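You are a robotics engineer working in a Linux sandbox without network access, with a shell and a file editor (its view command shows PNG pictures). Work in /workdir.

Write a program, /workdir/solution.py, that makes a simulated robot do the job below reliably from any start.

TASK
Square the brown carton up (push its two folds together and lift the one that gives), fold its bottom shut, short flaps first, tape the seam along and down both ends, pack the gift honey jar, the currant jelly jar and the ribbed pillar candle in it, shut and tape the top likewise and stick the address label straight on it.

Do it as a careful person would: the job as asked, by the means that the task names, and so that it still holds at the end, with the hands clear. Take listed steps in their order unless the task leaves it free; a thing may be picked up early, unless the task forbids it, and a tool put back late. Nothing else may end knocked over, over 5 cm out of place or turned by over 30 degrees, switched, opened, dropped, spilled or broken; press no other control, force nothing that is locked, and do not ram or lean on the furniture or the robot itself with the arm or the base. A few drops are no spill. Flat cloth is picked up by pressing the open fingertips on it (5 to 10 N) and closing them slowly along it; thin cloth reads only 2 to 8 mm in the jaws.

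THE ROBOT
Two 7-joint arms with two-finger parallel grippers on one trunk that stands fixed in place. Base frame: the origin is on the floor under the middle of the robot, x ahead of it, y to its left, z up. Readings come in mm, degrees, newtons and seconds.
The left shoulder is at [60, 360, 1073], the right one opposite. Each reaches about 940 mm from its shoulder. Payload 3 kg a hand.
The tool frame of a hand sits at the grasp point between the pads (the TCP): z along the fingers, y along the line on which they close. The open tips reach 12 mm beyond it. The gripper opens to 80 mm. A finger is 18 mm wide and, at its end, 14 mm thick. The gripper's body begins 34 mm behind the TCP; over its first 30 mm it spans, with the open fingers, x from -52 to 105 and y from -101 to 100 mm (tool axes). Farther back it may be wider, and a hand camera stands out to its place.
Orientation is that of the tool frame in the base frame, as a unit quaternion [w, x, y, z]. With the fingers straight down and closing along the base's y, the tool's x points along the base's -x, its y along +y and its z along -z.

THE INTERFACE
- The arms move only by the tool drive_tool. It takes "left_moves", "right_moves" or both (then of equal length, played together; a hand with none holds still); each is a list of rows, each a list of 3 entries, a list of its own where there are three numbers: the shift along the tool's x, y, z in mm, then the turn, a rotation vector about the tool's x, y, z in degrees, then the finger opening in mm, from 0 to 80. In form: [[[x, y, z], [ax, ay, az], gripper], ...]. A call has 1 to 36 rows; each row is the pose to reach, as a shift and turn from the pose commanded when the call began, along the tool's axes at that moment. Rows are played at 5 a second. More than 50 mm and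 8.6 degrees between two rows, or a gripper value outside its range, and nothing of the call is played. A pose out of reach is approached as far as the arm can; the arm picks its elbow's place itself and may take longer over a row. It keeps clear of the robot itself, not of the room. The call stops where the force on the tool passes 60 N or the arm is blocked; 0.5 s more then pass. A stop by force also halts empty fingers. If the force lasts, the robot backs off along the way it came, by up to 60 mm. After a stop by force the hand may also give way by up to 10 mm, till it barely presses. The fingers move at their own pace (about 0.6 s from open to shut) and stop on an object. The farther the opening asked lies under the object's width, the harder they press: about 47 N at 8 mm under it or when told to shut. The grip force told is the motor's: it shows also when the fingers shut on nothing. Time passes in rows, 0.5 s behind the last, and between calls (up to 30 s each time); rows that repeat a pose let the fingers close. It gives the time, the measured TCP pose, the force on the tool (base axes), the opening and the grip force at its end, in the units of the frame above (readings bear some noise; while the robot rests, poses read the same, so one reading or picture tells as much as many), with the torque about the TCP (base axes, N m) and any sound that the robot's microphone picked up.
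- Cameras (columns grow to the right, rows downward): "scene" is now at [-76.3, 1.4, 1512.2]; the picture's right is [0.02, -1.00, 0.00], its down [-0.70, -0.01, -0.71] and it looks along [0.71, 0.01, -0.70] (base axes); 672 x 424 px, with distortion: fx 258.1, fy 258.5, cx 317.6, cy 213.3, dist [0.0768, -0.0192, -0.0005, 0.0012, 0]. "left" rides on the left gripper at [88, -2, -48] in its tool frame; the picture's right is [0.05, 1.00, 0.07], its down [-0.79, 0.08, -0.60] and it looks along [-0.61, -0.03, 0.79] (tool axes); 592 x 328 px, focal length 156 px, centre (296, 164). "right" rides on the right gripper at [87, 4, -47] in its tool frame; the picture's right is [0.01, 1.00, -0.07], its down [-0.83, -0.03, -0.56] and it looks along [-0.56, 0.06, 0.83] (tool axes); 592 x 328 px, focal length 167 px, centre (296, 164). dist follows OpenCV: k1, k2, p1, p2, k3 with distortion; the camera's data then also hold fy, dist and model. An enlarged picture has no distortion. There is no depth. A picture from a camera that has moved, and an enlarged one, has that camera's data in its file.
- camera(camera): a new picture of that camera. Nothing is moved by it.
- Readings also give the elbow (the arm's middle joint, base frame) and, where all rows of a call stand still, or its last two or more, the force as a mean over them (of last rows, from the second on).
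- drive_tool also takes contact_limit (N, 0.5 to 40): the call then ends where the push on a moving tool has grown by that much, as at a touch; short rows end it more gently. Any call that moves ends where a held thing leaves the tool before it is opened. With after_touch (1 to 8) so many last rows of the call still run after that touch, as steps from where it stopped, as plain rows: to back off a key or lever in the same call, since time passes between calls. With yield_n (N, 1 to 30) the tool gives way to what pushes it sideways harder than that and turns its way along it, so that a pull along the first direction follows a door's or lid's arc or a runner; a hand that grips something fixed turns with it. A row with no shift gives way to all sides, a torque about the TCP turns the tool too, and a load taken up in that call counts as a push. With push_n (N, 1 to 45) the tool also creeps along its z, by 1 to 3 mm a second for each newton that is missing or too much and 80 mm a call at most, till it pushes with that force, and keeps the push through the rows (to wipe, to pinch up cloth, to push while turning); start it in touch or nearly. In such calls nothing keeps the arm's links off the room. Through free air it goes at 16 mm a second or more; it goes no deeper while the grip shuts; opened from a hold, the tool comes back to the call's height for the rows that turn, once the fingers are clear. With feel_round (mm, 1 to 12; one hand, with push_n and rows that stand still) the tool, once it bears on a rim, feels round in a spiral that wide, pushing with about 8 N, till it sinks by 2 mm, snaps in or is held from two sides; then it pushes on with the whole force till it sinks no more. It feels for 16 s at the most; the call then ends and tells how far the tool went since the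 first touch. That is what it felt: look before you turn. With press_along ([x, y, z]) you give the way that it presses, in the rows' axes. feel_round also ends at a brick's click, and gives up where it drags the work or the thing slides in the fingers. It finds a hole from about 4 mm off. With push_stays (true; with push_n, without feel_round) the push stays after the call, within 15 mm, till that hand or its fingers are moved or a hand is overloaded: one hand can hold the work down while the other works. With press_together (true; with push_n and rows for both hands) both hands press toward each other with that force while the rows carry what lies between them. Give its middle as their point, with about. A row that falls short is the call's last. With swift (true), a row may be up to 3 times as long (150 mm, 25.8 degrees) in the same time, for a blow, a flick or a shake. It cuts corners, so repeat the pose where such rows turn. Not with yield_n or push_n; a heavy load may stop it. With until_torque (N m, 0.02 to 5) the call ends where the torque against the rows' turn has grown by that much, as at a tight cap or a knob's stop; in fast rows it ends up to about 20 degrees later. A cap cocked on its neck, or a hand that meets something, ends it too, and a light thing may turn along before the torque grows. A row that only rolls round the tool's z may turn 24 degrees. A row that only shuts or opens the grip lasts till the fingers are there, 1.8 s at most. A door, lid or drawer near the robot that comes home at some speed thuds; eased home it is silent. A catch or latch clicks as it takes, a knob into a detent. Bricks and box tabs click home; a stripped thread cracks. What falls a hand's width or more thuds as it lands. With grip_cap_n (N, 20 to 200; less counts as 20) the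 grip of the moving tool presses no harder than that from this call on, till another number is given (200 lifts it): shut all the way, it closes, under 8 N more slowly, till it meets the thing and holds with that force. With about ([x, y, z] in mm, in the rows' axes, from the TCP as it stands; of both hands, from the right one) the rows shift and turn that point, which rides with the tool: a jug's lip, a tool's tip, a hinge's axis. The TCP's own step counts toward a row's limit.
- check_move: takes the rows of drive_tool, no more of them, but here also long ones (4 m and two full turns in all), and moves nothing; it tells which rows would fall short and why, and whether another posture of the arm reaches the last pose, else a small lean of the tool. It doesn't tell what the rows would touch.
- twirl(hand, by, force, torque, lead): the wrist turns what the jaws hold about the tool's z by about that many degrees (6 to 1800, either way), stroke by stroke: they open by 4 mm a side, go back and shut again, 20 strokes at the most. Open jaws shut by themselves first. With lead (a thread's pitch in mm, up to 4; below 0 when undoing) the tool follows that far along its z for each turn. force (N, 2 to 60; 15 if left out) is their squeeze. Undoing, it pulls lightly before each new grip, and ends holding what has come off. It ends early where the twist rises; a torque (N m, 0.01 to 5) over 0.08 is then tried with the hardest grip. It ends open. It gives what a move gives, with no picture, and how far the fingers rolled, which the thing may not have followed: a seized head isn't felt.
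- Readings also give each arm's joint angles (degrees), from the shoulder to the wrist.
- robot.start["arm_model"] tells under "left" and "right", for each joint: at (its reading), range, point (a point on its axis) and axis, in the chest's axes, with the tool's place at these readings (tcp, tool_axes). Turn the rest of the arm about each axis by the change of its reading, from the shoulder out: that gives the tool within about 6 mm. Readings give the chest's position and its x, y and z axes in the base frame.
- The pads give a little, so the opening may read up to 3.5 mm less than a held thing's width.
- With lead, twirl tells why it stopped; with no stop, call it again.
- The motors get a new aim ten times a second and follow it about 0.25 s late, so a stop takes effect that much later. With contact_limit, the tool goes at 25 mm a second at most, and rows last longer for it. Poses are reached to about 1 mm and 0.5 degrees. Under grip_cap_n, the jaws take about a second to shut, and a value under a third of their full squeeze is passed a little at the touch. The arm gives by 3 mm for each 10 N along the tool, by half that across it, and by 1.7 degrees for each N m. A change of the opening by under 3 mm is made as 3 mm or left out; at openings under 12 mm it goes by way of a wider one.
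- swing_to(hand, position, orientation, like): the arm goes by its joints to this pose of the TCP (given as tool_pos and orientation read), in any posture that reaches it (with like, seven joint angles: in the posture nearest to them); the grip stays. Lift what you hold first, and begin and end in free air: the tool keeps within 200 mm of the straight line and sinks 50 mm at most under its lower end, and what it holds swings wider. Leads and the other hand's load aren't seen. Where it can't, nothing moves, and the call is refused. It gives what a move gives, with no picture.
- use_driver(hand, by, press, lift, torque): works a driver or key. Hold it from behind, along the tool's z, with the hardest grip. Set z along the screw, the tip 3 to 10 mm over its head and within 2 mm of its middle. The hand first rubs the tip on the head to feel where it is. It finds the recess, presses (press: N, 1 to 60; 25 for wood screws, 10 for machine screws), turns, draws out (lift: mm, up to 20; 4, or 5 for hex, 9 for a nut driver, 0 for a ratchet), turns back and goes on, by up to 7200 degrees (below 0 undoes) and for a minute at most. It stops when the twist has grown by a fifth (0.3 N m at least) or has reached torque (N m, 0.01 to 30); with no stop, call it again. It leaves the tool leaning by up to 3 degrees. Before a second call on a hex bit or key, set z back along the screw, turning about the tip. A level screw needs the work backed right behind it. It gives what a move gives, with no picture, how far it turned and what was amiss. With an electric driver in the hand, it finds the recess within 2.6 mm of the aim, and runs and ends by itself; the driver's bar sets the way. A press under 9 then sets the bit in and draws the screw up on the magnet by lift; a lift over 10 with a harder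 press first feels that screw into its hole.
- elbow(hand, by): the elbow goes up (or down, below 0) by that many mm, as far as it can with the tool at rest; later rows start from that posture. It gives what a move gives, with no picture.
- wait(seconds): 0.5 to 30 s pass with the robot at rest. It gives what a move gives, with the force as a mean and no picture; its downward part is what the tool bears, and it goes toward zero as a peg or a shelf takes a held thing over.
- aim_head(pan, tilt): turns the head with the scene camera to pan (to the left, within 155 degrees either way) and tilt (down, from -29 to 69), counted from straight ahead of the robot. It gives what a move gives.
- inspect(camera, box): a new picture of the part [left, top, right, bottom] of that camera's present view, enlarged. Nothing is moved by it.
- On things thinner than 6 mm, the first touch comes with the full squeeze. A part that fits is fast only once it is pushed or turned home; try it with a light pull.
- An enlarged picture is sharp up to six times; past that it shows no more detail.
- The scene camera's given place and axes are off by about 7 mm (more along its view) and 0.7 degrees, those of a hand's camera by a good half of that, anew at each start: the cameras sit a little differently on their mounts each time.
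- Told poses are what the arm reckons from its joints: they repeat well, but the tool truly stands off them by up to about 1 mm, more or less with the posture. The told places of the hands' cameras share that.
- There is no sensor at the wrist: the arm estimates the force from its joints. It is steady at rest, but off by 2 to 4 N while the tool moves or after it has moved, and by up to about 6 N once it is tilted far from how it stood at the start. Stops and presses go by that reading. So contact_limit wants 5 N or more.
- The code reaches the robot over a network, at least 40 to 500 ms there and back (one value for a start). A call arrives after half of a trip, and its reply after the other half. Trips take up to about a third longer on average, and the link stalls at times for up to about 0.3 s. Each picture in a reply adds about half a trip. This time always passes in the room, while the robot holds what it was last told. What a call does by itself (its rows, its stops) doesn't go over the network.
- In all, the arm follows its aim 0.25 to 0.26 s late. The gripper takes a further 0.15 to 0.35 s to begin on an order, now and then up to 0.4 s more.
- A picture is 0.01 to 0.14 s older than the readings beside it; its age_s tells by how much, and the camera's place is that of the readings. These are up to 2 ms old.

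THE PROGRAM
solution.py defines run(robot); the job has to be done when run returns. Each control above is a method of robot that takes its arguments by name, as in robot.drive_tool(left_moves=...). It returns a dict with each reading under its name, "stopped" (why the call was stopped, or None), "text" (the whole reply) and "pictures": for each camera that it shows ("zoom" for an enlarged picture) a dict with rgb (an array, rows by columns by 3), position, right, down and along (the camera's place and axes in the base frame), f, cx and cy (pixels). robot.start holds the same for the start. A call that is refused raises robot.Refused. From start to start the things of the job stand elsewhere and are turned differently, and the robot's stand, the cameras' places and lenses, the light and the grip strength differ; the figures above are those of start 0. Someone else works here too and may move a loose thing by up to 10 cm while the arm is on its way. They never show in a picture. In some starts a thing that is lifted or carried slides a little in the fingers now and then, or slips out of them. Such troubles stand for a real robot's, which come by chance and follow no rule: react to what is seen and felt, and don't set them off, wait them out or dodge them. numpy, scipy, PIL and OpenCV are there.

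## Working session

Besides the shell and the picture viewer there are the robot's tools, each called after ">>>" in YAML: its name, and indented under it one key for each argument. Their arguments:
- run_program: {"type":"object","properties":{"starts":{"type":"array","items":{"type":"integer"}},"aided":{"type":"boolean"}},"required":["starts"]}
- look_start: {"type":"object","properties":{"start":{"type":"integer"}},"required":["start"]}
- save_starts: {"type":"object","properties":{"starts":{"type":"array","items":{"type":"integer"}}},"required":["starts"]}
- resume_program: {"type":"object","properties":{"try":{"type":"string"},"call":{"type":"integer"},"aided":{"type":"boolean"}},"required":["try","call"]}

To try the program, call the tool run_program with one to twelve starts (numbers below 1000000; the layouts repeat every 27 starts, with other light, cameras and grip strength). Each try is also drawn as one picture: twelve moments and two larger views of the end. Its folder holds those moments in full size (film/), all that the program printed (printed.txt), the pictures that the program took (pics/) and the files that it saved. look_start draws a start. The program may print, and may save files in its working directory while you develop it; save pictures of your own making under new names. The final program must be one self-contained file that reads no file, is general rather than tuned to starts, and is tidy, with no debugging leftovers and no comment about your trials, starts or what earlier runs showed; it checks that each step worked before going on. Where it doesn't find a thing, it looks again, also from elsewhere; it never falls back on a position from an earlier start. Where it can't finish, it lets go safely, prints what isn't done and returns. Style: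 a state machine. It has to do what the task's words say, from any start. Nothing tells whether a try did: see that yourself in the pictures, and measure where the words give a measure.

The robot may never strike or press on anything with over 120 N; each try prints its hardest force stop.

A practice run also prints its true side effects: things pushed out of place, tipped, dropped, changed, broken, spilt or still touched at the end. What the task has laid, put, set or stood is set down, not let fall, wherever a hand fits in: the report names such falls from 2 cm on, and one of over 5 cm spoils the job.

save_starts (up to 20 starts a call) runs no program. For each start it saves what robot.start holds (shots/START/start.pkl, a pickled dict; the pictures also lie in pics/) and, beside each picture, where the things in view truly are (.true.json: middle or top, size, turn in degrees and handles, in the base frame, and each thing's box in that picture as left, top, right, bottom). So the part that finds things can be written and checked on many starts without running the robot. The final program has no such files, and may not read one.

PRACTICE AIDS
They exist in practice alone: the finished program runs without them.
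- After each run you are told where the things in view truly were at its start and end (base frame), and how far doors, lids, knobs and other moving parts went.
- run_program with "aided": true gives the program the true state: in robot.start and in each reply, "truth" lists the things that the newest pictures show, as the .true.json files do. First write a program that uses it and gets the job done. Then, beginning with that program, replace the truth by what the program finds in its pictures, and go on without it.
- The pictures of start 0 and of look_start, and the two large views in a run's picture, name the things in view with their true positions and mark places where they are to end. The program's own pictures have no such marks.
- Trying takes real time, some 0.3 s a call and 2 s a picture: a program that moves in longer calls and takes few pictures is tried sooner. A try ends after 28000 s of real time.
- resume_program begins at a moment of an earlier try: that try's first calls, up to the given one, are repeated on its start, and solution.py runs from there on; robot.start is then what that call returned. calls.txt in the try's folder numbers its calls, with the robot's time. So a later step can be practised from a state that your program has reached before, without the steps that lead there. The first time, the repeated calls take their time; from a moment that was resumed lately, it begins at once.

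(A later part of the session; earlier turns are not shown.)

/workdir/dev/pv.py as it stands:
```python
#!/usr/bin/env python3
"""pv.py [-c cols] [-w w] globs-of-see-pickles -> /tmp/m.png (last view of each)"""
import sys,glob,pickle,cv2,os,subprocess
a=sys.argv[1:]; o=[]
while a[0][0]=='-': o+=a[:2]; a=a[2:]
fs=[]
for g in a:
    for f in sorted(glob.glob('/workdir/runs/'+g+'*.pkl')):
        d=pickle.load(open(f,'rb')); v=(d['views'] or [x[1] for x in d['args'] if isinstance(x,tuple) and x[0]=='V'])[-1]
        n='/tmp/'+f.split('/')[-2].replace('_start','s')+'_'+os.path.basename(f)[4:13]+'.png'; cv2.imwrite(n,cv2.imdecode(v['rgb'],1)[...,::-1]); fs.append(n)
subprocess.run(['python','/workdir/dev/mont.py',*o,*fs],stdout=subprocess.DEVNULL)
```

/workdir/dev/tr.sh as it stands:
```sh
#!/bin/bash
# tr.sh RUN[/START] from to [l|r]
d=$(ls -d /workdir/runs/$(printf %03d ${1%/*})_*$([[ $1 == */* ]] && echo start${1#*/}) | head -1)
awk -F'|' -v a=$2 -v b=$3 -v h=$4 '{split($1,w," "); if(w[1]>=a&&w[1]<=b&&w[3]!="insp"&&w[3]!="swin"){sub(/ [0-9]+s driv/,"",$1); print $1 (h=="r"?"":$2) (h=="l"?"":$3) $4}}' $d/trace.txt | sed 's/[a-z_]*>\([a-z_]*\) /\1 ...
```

```bash
cd /workdir/dev && grep -E "^(115|148) " ../runs/090_start58/trace.txt | cut -c150-600; head -22 ../runs/090_start58/log.txt | cut -c1-150; grep -E "^(115|148)\b" ../runs/090_start58/calls.txt | cut -c1-400; for d in ../runs/090_* ../runs/089_*; do grep -E "square (land|squeeze|give|open)" $d/trace.txt | head -4 | sed -E 's/.*l\* [-0-9,]* (F[-0-9,]*) .*/\1/' | tr '\n' ' '; echo -n "| "; done
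```

```text
dest at 60 N stopped in row 3 (left hand): the force on the tool passed its limit at 60 N (the readings are from after the stop); the commanded pose is now the measured one STOP
at 60 N stopped in row 12 (left hand): the force on the tool passed its limit at 60 N (the readings are from after the stop); the commanded pose is now the measured one STOP
=prepare@0
   cal scene 12 12 -0.6,0.6,-0.6,-1.3,4.8,6.9
   cal left 2 2 0.0,-0.2,-0.2,-3.0,-0.2,2.2
   cal right 2 2 0.0,0.0,0.2,-1.8,0.2,2.9
=feel_table@16
=survey@24
=clear_way@34
=survey@51
=clear_way@61
=survey@79
=nudge@89
=survey@97
=square@107
 [115] square:5 l 593,-25,753 F-1,0,0 g40 r 771,-344,766 F-0,-1,-2 g80 STOP  row 3 (left hand): the force on the tool passed its limit at 60 N (the re
square: stopped in row 3 (left hand): the force on the tool passed its limit at ['bot.both(script["squeeze"], step=5, hold=2)']  @115
=feel_table@120
=survey@129
=square@139
 [148] square:7 l 595,-47,755 F-5,3,2 g40 r 713,-269,909 F1,-2,-1 g80 STOP  row 12 (left hand): the force on the tool passed its limit at 60 N (the re
square: stopped in row 12 (left hand): the force on the tool passed its limit a ['bot.both(script["open"], step=12, hold=1)']  @148
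=feel_table@153
feel_table: the flat carton is not to be seen ['over = Pose(eyes.seek("right", eyes.flat_cart']  @157
115 187.3 s drive_tool
148 256.3 s drive_tool
F0,1,3 F-3,10,5 F-1,7,0 F1,-1,0 | F0,0,2 F-3,7,4 F0,4,3 F2,-3,2 | F1,2,2 F-1,13,2 F1,9,1 F1,1,-1 | F-2,0,2 F-1,0,0 F-1,0,1 F-6,8,4 | F1,1,2 F0,6,2 F0,6,3 F0,0,0 | F-3,0,0 F-2,8,1 F-1,6,1 F-3,0,-2 | F0,1,0 F-2,11,0 F-2,9,0 F0,2,2 | F-1,3,2 F-1,10,0 F-2,9,0 F-1,3,-2 | F-1,1,4 F-4,10,4 F-1,7,3 F0,0,2 | F0,2,1 F0,10,4 F2,6,3 F2,-2,2 | F1,2,2 F1,12,4 F0,9,3 F4,1,2 | F-2,2,5 F-3,10,8 F0,6,6 F2,-8,6 | F0,-2,1 F0,5,0 F0,3,0 F1,0,-1 | F0,-1,2 F-2,8,3 F0,7,2 F-2,-2,1 | F0,1,0 F-2,9,0 F-2,7,1 F1,2,-1 | F-1,-1,0 F-1,9,3 F-1,5,1 F-1,0,-1 | F-2,0,0 F-2,7,0 F0,5,1 F-2,-1,0 | F-3,-1,3 F-3,10,5 F-1,6,3 F-1,-3,1 | | F1,-1,-1 F0,4,0 F2,2,0 F1,-1,-2 | F2,1,0 F0,8,1 F3,6,1 F2,1,-2 | F0,-2,4 F-1,7,3 F1,5,3 F-1,4,0 | F-2,0,4 F-1,10,4 F-1,8,4 F0,-2,4 | F0,-1,0 F-2,8,2 F-3,6,2 F2,-2,1 | 
```

View /workdir/runs/090_start58/film.png

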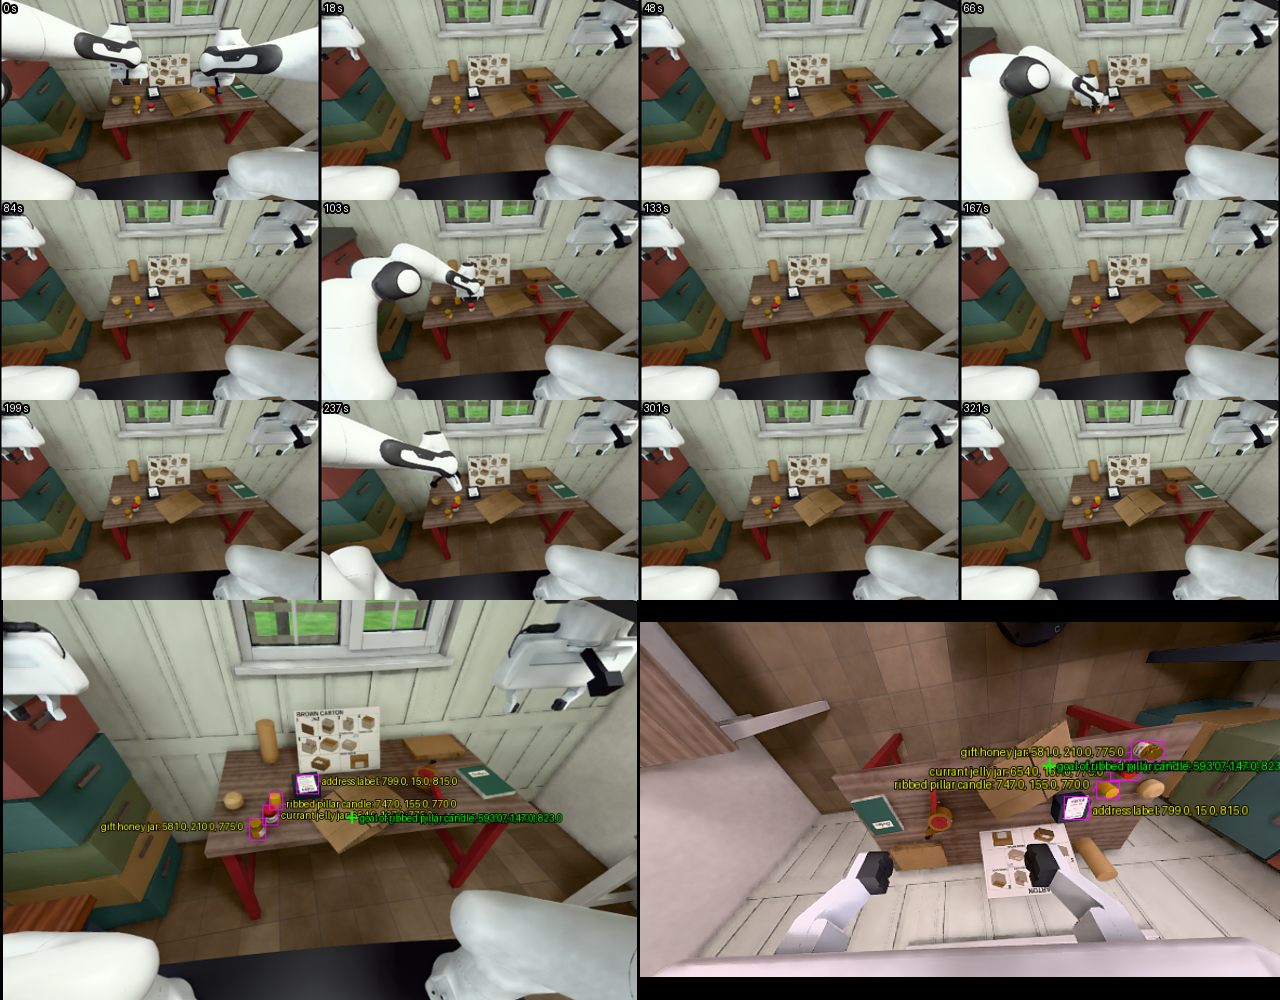

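```bash
cd /workdir/dev && grep -l "square.*STOP" ../runs/0[78]*/log.txt; sed -n 1,295p src/60_job.py
```

```text
# ---------------------------------------------------------------- the job

SIDES = ((1, 1), (-1, 1), (1, -1), (-1, -1))
FLAT_HEIGHT = 13.2
TRIES, VISITS = 3, 16

# The places in the carton, in the order of filling: along, across, where the hand's camera points, and for which goods.
BERTHS = (47, -8, 180, (HONEY, JELLY)), (0, 42, -90, (CANDLE,)), (-48, -8, 0, (HONEY, JELLY))

# Where to go on after trouble in a state; other states are simply tried again.
AGAIN = {"clear_way": "find_good", "pack": "find_good", "stand_good": "find_good",
         "nudge": "survey", "square": "feel_table", "stand_up": "find_tube",
         "spread": "find_carton", "fold_short": "find_carton", "fold_long": "find_carton", "hold_shut": "find_carton",
         "return_gun": "find_gun", "fetch_gun": "find_gun", "tape": "find_gun", "check_tape": "find_carton",
         "turn_over": "find_side_up",
         "take_label": "make_room", "stick_label": "check_label", "check_label": "make_room"}


class Job:
    """The state machine. Each state does one step, checks it and names the next state."""

    def __init__(self, robot):
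        self.bot = Bot(robot)
        self.eyes = Eyes(self.bot)
        self.troubles, self.visits = Counter(), Counter()
        self.undone = ["squaring the carton", "taping its bottom", "packing", "taping its top", "labelling"]
        self.goods = {}
        self.held = self.handled = self.gun_home = None
        self.holds_flaps = False
        self.flaps = self.aimed_flaps = UPRIGHT

    def run(self):
        state = "prepare"
        while state != "end":
            state = self.step(state)
        print("Not done: " + ", ".join(self.undone) if self.undone else "The parcel is ready.")

    def step(self, state):
        self.visits[state] += 1
        try:
            require(self.visits[state] <= VISITS, "the work does not get on")
            return getattr(self, state)()
        except Exception as trouble:
            print(f"Trouble in {state}: {trouble}")
        stage = state, len(self.undone), len(self.unpacked)
        self.troubles[stage] += 1
        again = self.troubles[stage] < TRIES
        backed_off = self.back_off(["right"] if again and self.holds_flaps else HANDS)
        return AGAIN.get(state, state) if again and backed_off else "end"

    def done(self, part):
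        self.undone = [other for other in self.undone if other != part]

    @property
    def bottom_shut(self):
        return "taping its bottom" not in self.undone

    @property
    def unpacked(self):
        if "packing" not in self.undone:
            return []
        return [good for good in GOODS if not (self.bottom_shut and self.box.holds(self.goods[good]))]

    # ------------------------------------------------------------ helpers of several states

    def back_off(self, hands):
        """Puts back what is held, and takes hands away from the work. Tells whether that went well."""
        bot = self.bot
        for _ in range(TRIES):
            try:
                bot.call("wait", seconds=1)
                if self.held:
                    self.put_back()
                for hand in hands:
                    bot.settle(hand)
                    if bot.aim[hand].gap < 3:
                        bot.jaws(hand, min(80, bot.gap(hand) + 16))
                bot.move(**{hand: [bot.aim[hand].up(np.clip(bot.floor + 230 - bot.aim[hand].p[2], 0, 130))]
                            for hand in hands}, step=15)
                bot.park(*hands)
                return True
            except Trouble as trouble:
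                print(f"Trouble in backing off: {trouble}")
        return False

    def holding(self, hand, *parts):
        """Notes that a hand holds a thing, which it will carry through these parts of a script."""
        self.held = hand, [pair[HANDS.index(hand)] for part in parts for pair in part]

    def put_back(self):
        """Takes the held thing back along its way, from the nearest pose of that on."""
        (hand, way), self.held = self.held, None
        here = self.bot.aim[hand]
        self.let_go_at = here.p
        if self.bot.gap(hand) > 2:
            nearest = min(range(len(way)), key=lambda i: here.steps_to(way[i], 5, 2))
            self.bot.go(hand, here.up(max(0, way[nearest].p[2] - here.p[2])), *way[nearest::-1], step=20, hold=2)
            self.set_down(hand, 60)

    def set_down(self, hand, depth):
        require(self.bot.touch(hand, -Z * depth), "nothing is felt under the thing to set down")
        self.held, self.let_go_at = None, self.bot.aim[hand].p
        self.bot.jaws(hand, min(80, self.bot.gap(hand) + 18))

    def see(self, *likely):
        """Finds the upright carton anew, and gives the angles of its upper flaps."""
        self.box, self.flaps = self.eyes.seek("right", self.eyes.upright_carton, self.box, likely or [self.flaps])
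        return self.flaps

    def due(self):
        """The state that the open carton's flaps call for."""
        near, far, left, right = self.flaps
        if min(near, far) > 40:
            return "fold_long"
        if right > -45 or (self.bottom_shut and left > -40):
            return "spread"
        return "pack" if self.bottom_shut and self.unpacked else "fold_short"

    def find_goods(self):
        """Looks where the goods stand now; one that stays hidden is taken to be where it was last seen."""
        middle = vec(BENCH[0], self.box.c[1] + 450 if self.bottom_shut else self.label.c[1] + 90, self.eyes.table)
        for good in self.unpacked:
            with suppress(Trouble):
                self.goods[good] = self.eyes.seek("left", self.eyes.good, good, middle, (230, 340))
            require(good in self.goods, f"the {good.name} is not to be seen")

    def others(self, good):
        return [place for other, place in self.goods.items() if other is not good]

    def has_room(self, good, script):
        """Whether a hand that handles a good keeps off its neighbours, and off the flaps of the open carton."""
        balls = hand_balls(script)
        if self.bottom_shut and good in self.unpacked and clearance(balls, self.carton_balls()) < 6:
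            return False
        return room(balls, np.vstack([self.layout.fixtures, goods_posts(self.others(good))])).min() > 4

    def carton_balls(self):
        return card_balls(slabs(self.box, self.flaps, SHUT))

    def grips(self, hand, good, yaws):
        """The poses in which a hand can take a good without touching its neighbours."""
        place = self.goods[good]
        inward = heading(azimuth(SHOULDERS[hand] - place[:2]))
        tilt = turn(np.cross(Z, inward), np.interp(stretch(hand, place), [740, 850], [0, 30]))
        poses = [Pose(place + Z * good.grip, tilt @ axes(-Z, x=heading(yaw)), 66) for yaw in yaws]
        return [(yaw, pose.jaws(0)) for yaw, pose in zip(yaws, poses)
                if self.has_room(good, {"reach": only(hand, [pose.up(60), pose.up(30), pose])})]

    def carry(self, good, goal, scripts):
        """Takes a good to its goal by one of the scripts, unless it has been moved meanwhile."""
        bot, was = self.bot, self.goods[good]
        self.handled, self.let_go_at = good, was
        script = bot.begin(scripts)
        hand, = lanes(script)
        bot.both(script["approach"], hold=1)
        with suppress(Trouble):
            self.goods[good] = self.eyes.good_near(good, was, 125, self.others(good), hand)
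        if norm(self.goods[good] - was) > 14:
            return bot.park()
        bot.reach(script["reach"])
        bot.jaws(hand, 0, grip_cap_n=28)
        require(abs(bot.gap(hand) - 2 * good.radius) < 7, f"the {good.name} is not in the jaws")
        self.holding(hand, script["lift"], script["carry"])
        bot.both(script["lift"], step=10, hold=1)
        bot.both(script["carry"], step=25)
        bot.both(script["lower"], step=20, hold=2)
        require(bot.gap(hand) > good.radius, f"the {good.name} has left the jaws")
        self.set_down(hand, 45)
        self.part_with(hand, good, goal, script["leave"])
        self.handled = None
        bot.shift(hand, Z * 130)
        bot.park()

    def part_with(self, hand, good, place, leave):
        """Takes the open hand off a good, and strips the good off on the ground if it comes up with a finger."""
        down = self.bot.aim[hand]
        for deeper in (3, 7, 12, 16):
            self.bot.go(hand, down.up(-deeper), step=5, contact_limit=12)
            self.bot.both(leave, step=12, hold=2)
            with suppress(Trouble):
                self.eyes.good_near(good, place, 18, (), hand)
                self.goods[good] = place
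                return
        raise Trouble(f"the {good.name} does not stand where it was set down")

    def move_aside(self, good, balls):
        """Stands a good on bare table, clear of some balls and within easy reach."""
        place, edge = self.goods[good], self.layout.edge
        view = self.eyes.look(vec(edge.c[0] + 150, 230, self.eyes.table), (180, 330))
        places = [p for p in self.eyes.bare_places(view, edge, vec(edge.c[0], -80, 0), self.goods.values())
                  if stretch("left", p) < 740 and all(norm(p - other) > 85 for other in self.others(good))]
        places = [p for p, spare in zip(places, room(balls, goods_posts(places))) if spare > 22]
        require(places, f"there is no room for the {good.name}")
        goal = min(places, key=lambda p: max(740, stretch("right", p)) + 0.05 * norm(p - place))
        self.carry(good, goal, [carry_script("left", grip, goal + Z * good.grip, 0, 190 if self.bottom_shut else 100)
                                for _, grip in self.grips("left", good, (180, 150, 210, 120, 90, 240, 0))])

    # ------------------------------------------------------------ states: getting ready

    def prepare(self):
        """Shows the fingers to the cameras, to learn how these sit."""
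        bot, eyes, sightings = self.bot, self.eyes, []
        for pair in bot.begin([showing_script(20 * (self.visits["prepare"] - 1))])["show"]:
            bot.both([pair], hold=2)
            sightings += eyes.sight_fingers("scene", "left") + eyes.sight_fingers("scene", "right")
        require(eyes.calibrate("scene", sightings) >= 8, "the head camera does not make out the fingers")
        for hand in HANDS:
            eyes.calibrate(hand, eyes.sight_fingers(hand, hand))
        bot.park()
        return "feel_table"

    def feel_table(self):
        bot, eyes = self.bot, self.eyes
        over = Pose(eyes.seek("right", eyes.flat_carton).at(80, 0, 70), axes(-Z, y=heading(70)), 80)
        bot.both(bot.begin([{"down": rights([over.up(110), over])}])["down"], hold=2)
        require(bot.touch("right", -Z * 100), "the table is not felt")
        bot.bear("right", 12)
        eyes.table = bot.pose("right").p[2] - FINGER_END - FLAT_HEIGHT
        bot.floor = eyes.table + 60
        bot.shift("right", Z * 120)
        bot.park()
        return "survey"

    def survey(self):
        """Finds all things, and what has to be moved before the carton can be opened."""
        eyes = self.eyes
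        self.flat = eyes.seek("right", lambda: eyes.lying_carton(eyes.flat_carton()))
        self.label = eyes.seek("left", eyes.label)
        self.layout = Layout(eyes.seek("right", eyes.table_edge, self.flat), self.label, eyes.seek("right", eyes.gun))
        self.find_goods()
        self.opening = next((opening for opening in islice(self.layout.openings(self.flat), 25)
                             if self.bot.can_follow([opening.nudge or square_script(self.flat, opening.lying)])), None)
        require(self.opening, "there is no room to open the carton")
        self.needed = np.vstack([self.opening.balls, self.layout.work_balls])
        self.in_way = [good for good, spare in zip(self.goods, room(self.needed, goods_posts(self.goods.values()))) if spare < 12]
        return "clear_way" if self.in_way else "nudge" if self.opening.nudge else "square"

    def clear_way(self):
        self.move_aside(min(self.in_way, key=lambda good: stretch("left", self.goods[good])), self.needed)
        return "survey"

    def find_good(self):
        """Looks whether the good that was last handled still stands."""
        eyes, good = self.eyes, self.handled
        if good:
            self.goods[good] = vec(*self.let_go_at[:2], eyes.table)
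            half, ground = (150, 0) if good in self.unpacked else (45, 2 * CARD)
            last = self.goods[good] + Z * ground
            hand = min(HANDS, key=lambda hand: norm(LOOKOUTS[hand][:2] - last[:2]))
            try:
                self.goods[good] = eyes.seek(hand, eyes.good_near, good, last, half, self.others(good))
            except Trouble:
                self.fallen = eyes.seek(hand, eyes.fallen_good, good, last, self.others(good))
                self.goods[good] = self.fallen.at(up=-good.body)
                if good in self.unpacked:
                    return "stand_good"
        self.handled = None
        return "pack" if self.bottom_shut else "survey"

    def stand_good(self):
        bot, good = self.bot, self.handled
        ways = [*product((0, 60, -60, 120, -120), (52, 32)), (120, 0), (-120, 0)]
        scripts = [righting_script(hand, good, self.fallen, lean, yaw) for yaw, lean in ways for hand in HANDS]
        script = bot.begin([script for script in scripts if self.has_room(good, script)])
        hand, = lanes(script)
        bot.both(script["approach"], step=25)
        bot.reach(script["reach"])
        bot.jaws(hand, 0, grip_cap_n=35)
        require(abs(bot.gap(hand) - 2 * good.body) < 7, f"the {good.name} is not in the jaws")
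        self.holding(hand, script["carry"])
        bot.both(script["carry"], step=10, hold=2)
        self.set_down(hand, 30)
        bot.both(script["leave"], step=12)
        bot.park()
        return "find_good"

    def approach_flat(self, script):
        """Brings the hands over the flat carton. Tells whether that still lies as it did."""
        self.bot.both(self.bot.begin([script])["approach"][:1], hold=1)
        now = self.eyes.lying_carton(self.flat)
        require(max(norm(now.at(along) - self.flat.at(along)) for along in (-110, 270)) < 6, "the carton has been moved")
        self.bot.both(script["approach"][1:], hold=2)

    def nudge(self):
        bot, script = self.bot, self.opening.nudge
        self.approach_flat(script)
        bot.gently(script["push"], 14)
        bot.both(script["leave"], step=20)
        bot.park()
        return "survey"

    # ------------------------------------------------------------ states: the carton
```

```bash
cd /workdir/dev && sed -n 329,690p src/60_job.py
```

```text
    def find_tube(self):
        """Looks whether the opened carton stands or still lies."""
        eyes = self.eyes
        with suppress(Trouble):
            self.lying = eyes.lying_carton(self.lying, (15, 15, 6, 4))
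        lying_fit = eyes.fit
        with suppress(Trouble):
            self.see(UPRIGHT)
        require(max(lying_fit, eyes.fit) > 0.4, "the opened carton is not to be seen")
        if lying_fit > eyes.fit:
            return "stand_up"
        self.done("squaring the carton")
        return "spread"

    def find_carton(self):
        """Looks how far a broken-off step has got with the flaps."""
        self.see(*set(product(*zip(self.flaps, self.aimed_flaps))))
        if self.eyes.is_shut(self.box):
            self.see(SHUT)
            return "hold_shut"
        return self.due()

    def spread(self):
        bot, found = self.bot, self.box
        self.box = Box(vec(*self.layout.spot[:2], found.c[2]), WORK_YAW + 90 - found.corner, found.corner)
        self.aimed_flaps = FLARED if self.bottom_shut else ONE_OUT
        script = bot.begin([spread_script(found, self.box, self.bottom_shut)])
        bot.both(script["approach"])
        bot.reach(script["straddle"])
        bot.jaws("left", 0, grip_cap_n=25)
        bot.both(script["draw"], step=10, hold=2)
        bot.bear("left", 18)
        bot.both(script["enter"], step=25)
        bot.gently(script["bend right"])
        bot.both(script["off right"], step=20)
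        if self.bottom_shut:
            bot.both(script["anchor"], step=15, hold=2)
            bot.bear("right", 30)
        bot.jaws("left", 44)
        if self.bottom_shut:
            bot.gently(script["bend left"])
            bot.both(script["off left"], step=20)
            bot.gently(script["bend near"])
        bot.both(script["leave"], step=25)
        bot.park()
        self.see(self.aimed_flaps)
        require(self.due() != "spread", "the long flaps have not stayed open")
        return self.due()

    def fold_short(self):
        bot, found = self.bot, self.box
        goals = [Box(vec(*self.layout.spot[:2], found.c[2]), WORK_YAW + more) for more in (0, -4)]
        self.aimed_flaps = *SPRUNG[:2], *self.flaps[2:]
        creased = self.flaps[0] - self.flaps[1]
        first, second = HANDS if (creased > 0 if abs(creased) > 35 else found.corner > 90) else HANDS[::-1]
        scripts = [short_flaps_script(found, goal, first, self.bottom_shut, 106 if self.bottom_shut else 112) for goal in goals]
        script = bot.begin(scripts)
        self.box = goals[scripts.index(script)]
        bot.both(script["approach"])
        bot.reach(script["straddle"])
        bot.jaws(second, 0, grip_cap_n=25)
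        bot.both(script["draw"], step=10, hold=2)
        bot.both(script["behind first"], step=25)
        bot.bear(second, 16)
        bot.gently(script["tip first"])
        bot.both(script["square"], step=5, hold=1)
        self.crease_between_walls(script, first, second)
        bot.both(script["anchor"], step=15, hold=2)
        bot.bear(first, 26)
        bot.jaws(second, 16)
        bot.both(script["behind second"], step=25)
        bot.gently(script["crease second"])
        bot.both(script["leave"], step=20)
        bot.park()
        self.see(self.aimed_flaps)
        require(self.due() == "fold_long", "the short flaps have not stayed folded")
        return "fold_long"

    def crease_between_walls(self, script, first, holder):
        """A short flap jams unless the carton is quite square; it is then kept under push while the holder draws on."""
        bot, path, limit = self.bot, script["crease first"], 26
        for aside in (0 if self.bottom_shut else 7, 10, 10, 10, -40, -10):
            bot.shift(holder, self.box.v * aside, step=4)
            bot.bear(holder, 16)
            if not bot.both(path, step=10, hold=2, contact_limit=limit):
                return bot.both(script["square"], step=5)
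            bot.bear(first, 15)
            path, limit = path[-2:], 14
        raise Trouble("the short flap jams")

    def fold_long(self):
        bot, self.aimed_flaps = self.bot, SPRUNG
        script = bot.begin([long_flaps_script(self.box, self.flaps, sides, pitch) for pitch in (0, 15) for sides in SIDES])
        bot.both(script["approach"], step=30)
        bot.gently(script["keep"])
        bot.bear("right", 26)
        bot.gently(script["fold left"])
        bot.bear("left", 22)
        bot.both(script["behind right"], step=25)
        bot.gently(script["fold right"])
        bot.bear("right", 18)
        bot.both(script["release"], step=20)
        bot.gently(script["fork"])
        bot.bear("left", 18)
        bot.both(script["leave"], step=30)
        bot.park("right")
        self.see(SHUT)
        require(self.eyes.is_shut(self.box), "the long flaps are not held shut")
        self.holds_flaps = True
        return "find_gun"

    def hold_shut(self):
        """Takes hold of flaps that a first try at taping keeps nearly shut."""
        bot, fork = self.bot, fork_pose(self.box, 90, 36)
        script = bot.begin([{"approach": lefts([fork.up(60)]), "fork": lefts([fork.up(-4)]),
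                             "later": lefts([brace_pose(self.box, 0)])}])
        bot.both(script["approach"])
        bot.gently(script["fork"])
        bot.bear("left", 18)
        self.holds_flaps = True
        return "find_gun"

    def turn_over(self):
        bot, box, spot = self.bot, self.box, self.layout.spot
        goals = [Box(spot + vec(0, aside, ON_BOTTOM), yaw) for aside, yaw in ((-20, -20), (-40, -14))]
        scripts = [flip_script(box, goal, (16, 0), kind) for goal in goals for kind in (0, 1, -1)]
        script = bot.begin(scripts)
        bot.both(script["approach"], step=30)
        bot.both(script["brace"], step=4, hold=2)
        self.poke_in(script["reach"][-1][1])
        bot.jaws("right", 0, grip_cap_n=25)
        require(bot.gap("right") > 2, "the flap is not in the jaws")
        bot.both(script["clear"], step=25, hold=1)
        self.holding("right", script["roll"])
        bot.both(script["roll"], step=20, hold=1)
        bot.both(script["set down"], step=8, hold=2)
        self.held = None
        bot.jaws("right", 24)
        bot.both(script["leave"], step=12, hold=1)
        bot.park()
        self.box = goals[scripts.index(script) // 3]
        return "find_side_up"

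    def poke_in(self, goal):
        """A long flap that leans inward blocks the short one; the bracing hand then draws the carton over its foot."""
        bot, start, aside = self.bot, self.bot.aim["right"], -self.box.v * 8
        for tried in range(TRIES):
            bot.bear("left", 30)
            if not bot.go("right", start.by(aside * tried), goal.by(aside * tried), step=5, hold=2, contact_limit=18):
                return
            bot.go("right", start, step=8)
            bot.bear("left", 14)
            bot.shift("left", aside, step=3)
        raise Trouble("the short flap does not give way to the finger")

    def find_side_up(self):
        """Looks whether the taped side is up or down; the outline is the same either way."""
        def standing(height):
            return replace(self.box, c=vec(*self.box.c[:2], self.eyes.table + height))

        self.box = standing(ON_BOTTOM)
        self.see(UPRIGHT)
        if not self.eyes.seam_is_taped(standing(ON_FLAPS)):
            return "spread"
        self.box = standing(ON_FLAPS)
        self.see(SHUT)
        return "turn_over"

    # ------------------------------------------------------------ states: tape

    def find_gun(self):
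        """Looks for the gun; once taken, it has to lie again as it did."""
        self.gun = gun = self.eyes.seek("right", self.eyes.gun)
        home = self.gun_home or gun
        if gun.corner != home.corner or norm(gun.c - home.c) > 22 or abs(wrap(gun.yaw - home.yaw)) > 13:
            return "return_gun"
        self.gun_home = None
        return "fetch_gun" if self.holds_flaps else "check_tape"

    def return_gun(self):
        bot, carton = self.bot, card_balls(slabs(self.box, self.flaps, SHUT if self.bottom_shut else UPRIGHT))
        toward = np.sign((self.gun.c[:2] - SHOULDERS["right"]) @ self.gun.v[:2])
        for lean, roll in product((GOOD_LEAN, 0, -25), (0, 12 * toward, 22 * toward)):
            scripts = [return_script(self.gun, self.gun_home, lean, roll, side, way) for side in (0, 1) for way in (0, 1)]
            scripts = [{"stay": lefts([bot.aim["left"]]), **script} for script in scripts
                       if clearance(hand_balls(script), carton) > 5]
            if bot.can_follow(scripts, ["left"]):
                break
        script = bot.begin(scripts, ["left"])
        bot.both(script["approach"])
        bot.reach(script["reach"])
        bot.jaws("right", 0, grip_cap_n=20)
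        require(abs(bot.gap("right") - 26) < 9, "the gun's handle is not in the jaws")
        self.holding("right", script["lay"][::-1], script["carry"][::-1])
        bot.both(script["lift"], step=15, hold=3)
        bot.both(script["carry"], step=20, angle=5, hold=3)
        bot.both(script["lay"], step=10, hold=2)
        self.held = None
        bot.jaws("right", 40)
        bot.both(script["leave"], step=20)
        bot.park("right")
        return "find_gun"

    def fetch_gun(self):
        bot, eyes, gun = self.bot, self.eyes, self.gun
        grasp = Pose(gun.at(*GUN_GRASP[:2], 28), turn(Z, gun.yaw) @ GUN_TO_TOOL, 0)
        self.taping = script = bot.begin([tape_script(self.box, grasp, bot.aim["left"], kind) for kind in (0, 1, -1)],
                                         staying=["left"], loads={"right": GUN_BALLS})
        bot.go("right", script["approach"][0][1], hold=1)
        now = eyes.gun_in(eyes.look(gun.at(-35, 0, 40), 200, "right"), gun.c, 280, 1)
        if norm(now.c - gun.c) > 12:
            bot.park("right")
            return "find_gun"
        self.gun_home = gun
        bot.both(script["approach"][1:])
        bot.reach(script["reach"])
        bot.jaws("right", 0, grip_cap_n=200)
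        require(abs(bot.gap("right") - 21) < 5, "the gun's handle is not in the jaws")
        self.holding("right", script["lay"], script["back"][::-1])
        bot.both(script["lift"], step=20)
        bot.both(script["bring"], step=30)
        return "tape"

    def tape(self):
        bot, script, run = self.bot, self.taping, TapeRun(self.bot, self.box)
        self.holds_flaps = False
        bot.bear("left", run.HOLD)
        bot.both(script["true up"], step=10, hold=2)
        bot.both(script["rise"], step=20)
        run.land(50, -60)
        run.climb()
        run.land(96)
        run.roll_to(70)
        bot.both(script["change"][:-1], step=20, hold=1)
        bot.settle("left")
        bot.go("left", script["change"][-1][0].up(-3), step=8, hold=2)
        bot.bear("left", run.HOLD)
        run.roll_to(-95)
        run.descend()
        run.cut()
        bot.both(script["back"], step=30)
        bot.both(script["lay"], step=20, hold=2)
        self.set_down("right", 30)
        bot.move(left=[bot.aim["left"].up(70)], right=[bot.aim["right"].up(110)], step=20)
        bot.park()
        return "find_gun"

    def check_tape(self):
        bot, eyes = self.bot, self.eyes
        self.see(SHUT)
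        require(eyes.is_shut(self.box) and eyes.seam_is_taped(self.box), "the seam is not taped all along")
        require(eyes.end_is_taped(self.box, -1, "scene"), "the near end is not taped")
        bot.both(bot.begin([peek_script(self.box, lean) for lean in (10, 0, -10)])["peek"], hold=2)
        require(eyes.end_is_taped(self.box, 1, "right"), "the far end is not taped")
        bot.park()
        if self.bottom_shut:
            self.done("taping its top")
            return "make_room"
        self.done("taping its bottom")
        return "turn_over"

    # ------------------------------------------------------------ states: goods and label

    def ways_into(self, good, place, camera):
        """The scripts that take a good to a place in the carton, where the hand's camera has to point a given way."""
        box, start = self.box, self.goods[good]
        spins = (camera - box.yaw) % 360 - vec(0, 360) if box.holds(start) else vec(0, 45, -45, 90, -90, 180, -180)
        return [carry_script(hand, grip, place + Z * good.grip, camera - yaw, 190)
                for hand in sorted(HANDS, key=lambda hand: max(stretch(hand, place), stretch(hand, start)))
                if stretch(hand, start) < 770 for yaw, grip in self.grips(hand, good, camera - spins)]

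    def pack(self):
        """Fills the next place in the carton. Where no hand reaches both good and place, it goes by the last place."""
        if not self.unpacked:
            self.done("packing")
            return "fold_short"
        self.find_goods()
        box = self.box
        berths = [(box.at(along, across, 2 * CARD - ON_BOTTOM), box.yaw + camera, goods)
                  for along, across, camera, goods in BERTHS]
        stowed = {i: good for i, (place, _, goods) in enumerate(berths[:-1]) for good in goods
                  if norm(self.goods[good] - place) < 36}
        due = berths[min(set(range(len(berths))) - set(stowed))]
        waiting = sorted((good for good in due[2] if good not in stowed.values()), key=self.unpacked.count)
        for (place, camera, goods), good in product((due, berths[-1]), waiting):
            scripts = self.ways_into(good, place, camera) if good in goods else []
            if all(norm(place - other) > 45 for other in self.goods.values()) and self.bot.can_follow(scripts):
                self.carry(good, place, scripts)
                self.see()
                return "pack"
        self.move_aside(waiting[-1], self.carton_balls() + vec(0, 0, -40, 25))
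        return "pack"

    def make_room(self):
        """Pushes the parcel aside if it stands where the hand has to go for the label."""
        bot, box = self.bot, self.box
        self.label = self.eyes.seek("left", self.eyes.label)
        script = label_script(self.label, label_place(box))
        hand = hand_balls({part: script[part] for part in ("approach", "reach")})
        travel = next(travel for travel in range(0, 500, 10)
                      if clearance(card_balls(slabs(replace(box, c=box.at(0, -travel)), SHUT, SHUT)), hand) > 12)
        if travel == 0:
            return "take_label"
        script = bot.begin([shove_script(box, travel + 10)])
        bot.both(script["approach"])
        bot.gently(script["push"], 16)
        bot.both(script["leave"], step=20)
        bot.park()
        self.box = replace(box, c=box.at(0, -travel - 10))
        self.see()
        return "make_room"

    def take_label(self):
        bot = self.bot
        self.labelling = script = bot.begin([label_script(self.label, label_place(self.box))])
        bot.both(script["approach"], step=25)
        bot.reach(script["reach"])
        bot.jaws("left", 0, grip_cap_n=25)
        bot.both(script["peel"], step=6, hold=1)
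        bot.both(script["carry"], step=20, hold=2)
        require(not self.eyes.label_near(self.label), "the label has stayed on its feeder")
        return "stick_label"

    def stick_label(self):
        bot, script, place = self.bot, self.labelling, label_place(self.box)
        bot.both(script["lay"], step=8, hold=2)
        dabbing = bot.begin([dab_script(place, lean, script) for lean in (25, 18, 10)], staying=["left"])
        bot.both(dabbing["approach"], step=25)
        self.dab(dabbing["first dab"])
        bot.jaws("left", 10)
        bot.both(script["let go"], step=6)
        bot.both(script["leave"], step=25)
        bot.park("left")
        self.dab(dabbing["dabs"])
        bot.shift("right", Z * 80, step=20)
        bot.park()
        return "check_label"

    def dab(self, dabs):
        bot = self.bot
        for _, dab in dabs:
            bot.go("right", bot.aim["right"].up(10), dab.up(10), step=10, hold=1)
            require(bot.touch("right", -Z * 25), "the lid is not felt under the label")
            bot.bear("right", 14)

    def check_label(self):
        self.see(SHUT)
        label = self.eyes.label_near(label_place(self.box))
        require(label, "the label does not lie flat on the lid")
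        if abs(wrap(label.yaw - self.box.yaw, 180)) < 6:
            self.done("labelling")
        return "end"


def run(robot):
    Job(robot).run()
```

```bash
cd /workdir/dev && ./tr.sh 90/71 324 346 | cut -c1-150; echo; ./tr.sh 90/73 291 312 | cut -c1-150; grep -n "def turn_script" -A 48 src/50_scripts.py || grep -n "^def " src/50_scripts.py
```

```text
326 turn_over>swing l 610,173,1067 F3,2,2 T0,0.1,-0.2 g49.9/0 r* 400,-450,1300 F-1,-2,-1 T0.1,-0.2,-0.1 g32.0/0 
328 turn_over approach l* 704,-73,937 F0,2,2 T-0.1,-0.1,0 g49.9/0 r* 604,-11,780 F2,0,-3 T0.1,-0.4,0.1 g32.0/0 
329 turn_over brace l* 705,-73,931 F0,3,5 T-0.2,0.1,0 g49.9/0 r 604,-11,780 F2,0,-3 T0.1,-0.4,0.1 g32.0/0 
330 turn_over>bear reach l* 705,-73,931 F-3,4,15 T-0.2,0.2,0 g49.9/0 r 604,-11,780 F2,0,-3 T0.1,-0.4,0.1 g32.0/0 
331 turn_over>bear reach l* 705,-73,931 F-6,6,23 T-0.1,0.3,0 g49.9/0 r 603,-11,780 F2,0,-3 T0.1,-0.4,0.1 g32.0/0 
332 turn_over>bear reach l* 705,-73,931 F-7,6,27 T-0.1,0.3,0 g49.9/0 r 603,-11,780 F2,0,-3 T0.1,-0.4,0.1 g32.0/0 
333 poke_in reach l 706,-72,931 F0,5,25 T-0.1,0.4,-0.1 g49.9/0 r* 629,-21,782 F-9,2,1 T-0.1,-0.4,0.2 g32.0/0 
334 jaws l 707,-73,931 F2,3,26 T-0.1,0.3,-0.2 g49.9/0 r* 630,-24,779 F-6,-2,-4 T-0.1,-0.4,0.2 g2.7/28 
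335 turn_over clear l* 728,134,1062 F0,1,2 T-0.1,0,0 g49.9/0 r 634,-24,780 F1,0,-2 T0,-0.2,0.2 g2.7/29 
336 turn_over roll l 728,134,1062 F3,3,1 T-0.4,0.2,-0.1 g49.9/0 r* 581,-261,944 F1,-1,-5 T0,-0.6,0.2 g2.7/29 
337 turn_over roll l 728,134,1062 F3,3,2 T-0.4,0.1,-0.1 g49.9/0 r* 587,-248,956 F0,-2,-4 T0.1,-0.3,0.4 g2.7/29 
338 turn_over set down l 728,134,1062 F3,4,2 T-0.4,0.1,-0.1 g49.9/0 r* 568,-242,878 F-1,0,5 T0,-0.7,0.5 g2.7/26 
339 jaws l 728,134,1062 F3,4,3 T-0.4,0.1,-0.1 g49.9/0 r* 568,-242,878 F-1,0,0 T0,-0.4,0.4 g23.8/0 
340 turn_over leave l 728,134,1062 F4,3,3 T-0.2,0.2,-0.2 g49.9/0 r* 529,-234,1025 F0,0,-3 T0,-0.4,0.2 g23.8/0 
341 park l* 610,174,1068 F4,2,2 T-0.1,0.2,-0.2 g49.9/0 r* 530,-234,1068 F-1,0,-3 T-0.1,-0.4,0.1 g23.8/0 
346 691s wait back_off l 400,450,1299 F1,1,0 T-0.2,0.1,-0.1 g49.9/0 r 400,-450,1300 F-1,0,-1 T0.1,-0.2,0.1 g23.8/0 

293 turn_over>swing l 609,171,1062 F-1,-2,2 T0.5,-0.1,-0.1 g50/0 r* 400,-450,1300 F2,0,1 T-0.1,0,0 g31.8/0 
295 turn_over approach l* 704,-78,932 F0,-3,3 T0.5,0,-0.3 g50/0 r* 604,-12,774 F0,2,3 T0.1,0.3,-0.2 g31.8/0 
296 turn_over brace l* 704,-78,926 F-2,-2,7 T0.5,-0.1,-0.3 g50/0 r 604,-12,774 F0,2,3 T0.1,0.3,-0.2 g31.8/0 
297 turn_over>bear reach l* 704,-78,926 F-5,0,16 T0.6,0,-0.3 g50/0 r 604,-12,774 F0,2,3 T0.1,0.3,-0.2 g31.8/0 
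298 turn_over>bear reach l* 704,-78,926 F-8,1,24 T0.7,0.1,-0.3 g50/0 r 604,-12,774 F0,2,3 T0.1,0.3,-0.2 g31.8/0 
299 turn_over>bear reach l* 704,-78,926 F-9,2,27 T0.7,0.1,-0.3 g50/0 r 604,-12,774 F0,2,3 T0.1,0.3,-0.2 g31.8/0 
300 poke_in reach l 706,-78,926 F-2,1,26 T0.7,0.1,-0.4 g50/0 r* 629,-23,775 F-8,4,6 T0.1,0.1,-0.2 g31.8/0 
301 jaws l 706,-78,926 F-1,-1,27 T0.8,0.2,-0.5 g50/0 r* 630,-26,773 F-5,2,2 T0,0.4,-0.4 g2.7/24 
302 turn_over clear l* 733,129,1056 F2,-2,2 T0.2,0.1,-0.3 g50/0 r 633,-27,774 F0,3,2 T0.2,0.3,-0.3 g2.7/24 
303 turn_over roll l 733,128,1056 F-1,-1,2 T0.2,-0.1,-0.2 g50/0 r* 572,-261,938 F0,-1,2 T0.1,0.2,-0.1 g2.9/25 
304 turn_over roll l 733,129,1056 F-1,-1,2 T0.2,-0.2,-0.1 g50/0 r* 577,-248,950 F2,0,1 T0.1,0.2,-0.1 g2.9/25 
305 turn_over set down l 733,129,1056 F-1,-2,2 T0.3,-0.1,-0.1 g50/0 r* 558,-242,872 F-2,2,14 T0.2,-0.2,-0.1 g2.9/24 
306 jaws l 733,129,1056 F0,-2,2 T0.2,-0.1,-0.2 g50/0 r* 558,-242,872 F0,1,4 T0.3,0.3,-0.1 g24.0/0 
307 turn_over leave l 733,128,1056 F0,-1,2 T0.3,-0.1,-0.1 g50/0 r* 519,-234,1019 F0,0,3 T0.1,0.2,-0.1 g24.0/0 
308 park l* 608,171,1061 F0,-2,2 T0.2,-0.1,-0.3 g50/0 r* 519,-234,1062 F1,1,2 T0.2,0.1,-0.2 g24.0/0 
6:def lanes(script):
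17:def lefts(poses):
21:def rights(poses):
25:def only(hand, poses):
29:def pusher(point, out, lean, side, gap=80.0, pitch=0.0):
39:def square_script(flat, lying):
75:def stand_script(lying, upright, slant):
95:def spread_script(found, box, for_packing):
132:def short_flaps_script(found, box, first, flared, furthest):
179:def fork_pose(box, angle, gap, lift=0.0):
185:def long_flaps_script(box, flaps, sides, pitch):
221:def flip_script(box, goal, dips, kind):
254:def carry_script(hand, start, goal, spin, lift):
266:def righting_script(hand, good, fallen, lean, yaw):
282:def nudged(flat, wall, offset, travel):
289:def flat_edge(flat, wall, offset):
294:def nudge_script(flat, wall, offset, travel):
307:def showing_script(aside):
```

```bash
cd /workdir/dev && grep -E "^34[0-6] " ../runs/090_start71/trace.txt | cut -c1-160; grep -A8 "^=find_side_up" ../runs/090_start71/log.txt | cut -c1-200; sed -n 95,131p src/50_scripts.py; sed -n 221,253p src/50_scripts.py; ls ../runs/090_start71/see_034*; python pv.py -c 2 -w 600 '090_start71/see_034[45]'
```

```text
340 676s driv turn_over leave | l 728,134,1062 F4,3,3 T-0.2,0.2,-0.2 g49.9/0 | r* 529,-234,1025 F0,0,-3 T0,-0.4,0.2 g23.8/0 | 
341 678s driv turn_over>park  | l* 610,174,1068 F4,2,2 T-0.1,0.2,-0.2 g49.9/0 | r* 530,-234,1068 F-1,0,-3 T-0.1,-0.4,0.1 g23.8/0 | 
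342 681s swin turn_over>park>swing  | l* 400,450,1299 F3,2,-1 T-0.1,0.4,-0.1 g49.9/0 | r 530,-234,1069 F0,0,-6 T0,-0.6,0.1 g23.8/0 | 
343 687s swin turn_over>park>swing  | l 400,450,1299 F1,1,1 T-0.2,0.1,-0.1 g49.9/0 | r* 400,-450,1300 F-1,0,-1 T0.1,-0.2,0 g23.8/0 | 
344 0s insp _side_up>see>seek>upright_carton  | | 
345 0s insp find_side_up>seam_is_taped  | | 
346 691s wait back_off  | l 400,450,1299 F1,1,0 T-0.2,0.1,-0.1 g49.9/0 | r 400,-450,1300 F-1,0,-1 T0.1,-0.2,0.1 g23.8/0 | 
=find_side_up@343
   upri 689,-249,-47,92 [nan,nan,nan,nan] tilt 90 e -1,0,0,0 [11,-1,0,-1] fit 0.56
=spread@345
   plan 0/1 margin -31
spread: the arms cannot reach the work ['script = bot.begin([spread_script(found, self']  @345
=find_carton@347
   upri 689,-249,-47,92 [nan,nan,nan,nan] tilt 90 e -1,-0,0,1 [12,-1,0,-1] fit 0.43
=spread@349
   plan 0/1 margin -33
def spread_script(found, box, for_packing):
    """Bends the right long flap out, so that a hand fits in; for packing also the left and the near one.

    The left hand pinches its flap, draws the carton from where it is found to box, and holds it for the right hand.
    Then the right hand holds it for the left.
    """
    def pinch(box):
        return Pose(box.on_flap(LEFT, 0, 70, CARD / 2, -45), axes(-Z, x=-box.u), 0)

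    def right(angle):
        return Pose.touching(box.on_flap(RIGHT, angle, 64, 0, 45), axes(-Z, x=-box.v),
                             (FINGER_HALF_WIDTH, 0, FINGER_END), 0)

    def left(angle):
        return Pose.touching(box.on_flap(LEFT, angle, 60, 0, -45), axes(-Z, x=-box.u), (0, -22, FINGER_END), 44)

    def near(angle):
        return Pose.touching(box.on_flap(NEAR, angle, 66, 0), axes(-Z, x=box.v), (0, 35, FINGER_END), 70)

    script = {"approach": [(pinch(found).up(55).jaws(44), right(10).by(Z * 60 - box.v * 110))],
              "straddle": lefts([pinch(found).jaws(44)]),
              "draw": lefts([pinch(found).up(4), pinch(box).up(4), pinch(box).up(-2)]),
              "enter": rights([right(10).up(45), right(10)]),
              "bend right": rights([right(-angle) for angle in range(0, 121, 15)]),
              "off right": rights([right(-90), right(-60), right(-40)])}
    if not for_packing:
        return {**script, "leave": [(pinch(box).up(60).jaws(44), right(-40).up(80))]}
    anchor = Pose.touching(box.at(30, -HALF_WIDTH, LONG_HINGE[1] + 1), axes(leaning(-box.v, 28), x=-box.v),
                           (FINGER_HALF_WIDTH, 0, FINGER_END), 60)
    return {**script,
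            "anchor": rights([anchor.up(25), anchor.up(-3)]),
            "bend left": lefts([left(-angle) for angle in np.linspace(0, 100, 8)]),
            "off left": lefts([left(-80), left(-55), left(-35), left(-35).up(65), near(26).up(45), near(26)]),
            "bend near": lefts([near(angle) for angle in (0, -20, -42)]),
            "leave": lefts([near(-15), near(10)]) + [(near(10).up(70), anchor.by(Z * 110 - box.v * 40))]}


def flip_script(box, goal, dips, kind):
    """The right hand pinches the near end of a long flap that the carton stands on, and rolls the carton over.

    Its inner finger has to push the short flap beside it inward, so the left hand holds the carton down.
    """
    def facing(share):
        u, dip = heading(box.yaw + (goal.yaw - box.yaw) * share), np.interp(share, [0, 1], dips)
        return axes(u * cos(dip) - Z * sin(dip), x=Z) @ turn(Z, -180 * share)

    along, across, table = 8 - HALF_LENGTH, HALF_WIDTH - CARD / 2, box.c[2] - ON_FLAPS
    grasp = Pose(box.at(along, across, 42 - ON_FLAPS), facing(0), 0)
    end = Pose(goal.at(along, -across, ON_FLAPS - 42), facing(1), 0)
    corners = np.array([box.at(a * HALF_LENGTH, b * HALF_WIDTH, up) - grasp.p
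                        for a in (-1, 1) for b in (-1, 1) for up in (-ON_FLAPS, LID)]) @ grasp.R

    def rolled(share):
        around = corners @ facing(share).T
        p = box.c + (goal.c - box.c) * share - around.mean(0)
        p[2] = table + max(25 - around[:, 2].min(), np.interp(share, [0, 0.3], [65, 150]))
        return Pose(p, facing(share), 0)

    brace, ready = brace_pose(box, kind).by(box.v * 12), grasp.by(box.v * 2).jaws(32)
    beside = brace.up(130).by(box.v * 200 - box.u * 60)
    return {"approach": [(beside, ready.by(Z * 100 - box.u * 50 - box.v * 130)), (None, ready.by(-box.u * 32)),
                         *lefts([brace.up(40), brace.up(6)])],
            "brace": lefts([brace.up(-3)]),
            "reach": rights([ready]),
            "clear": lefts([brace.up(40), beside]),
            "roll": rights([rolled(share) for share in np.linspace(0, 1, 13)]),
            "set down": rights([end.up(25), end]),
            "leave": rights([end.by(-goal.u * 36).jaws(24), end.by(Z * 150 - goal.u * 40).jaws(24)])}


../runs/090_start71/see_0344_upright_carton_.pkl
../runs/090_start71/see_0345_seam_is_taped_.pkl
../runs/090_start71/see_0348_upright_carton_.pkl
../runs/090_start71/see_0349_is_shut_.pkl
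```

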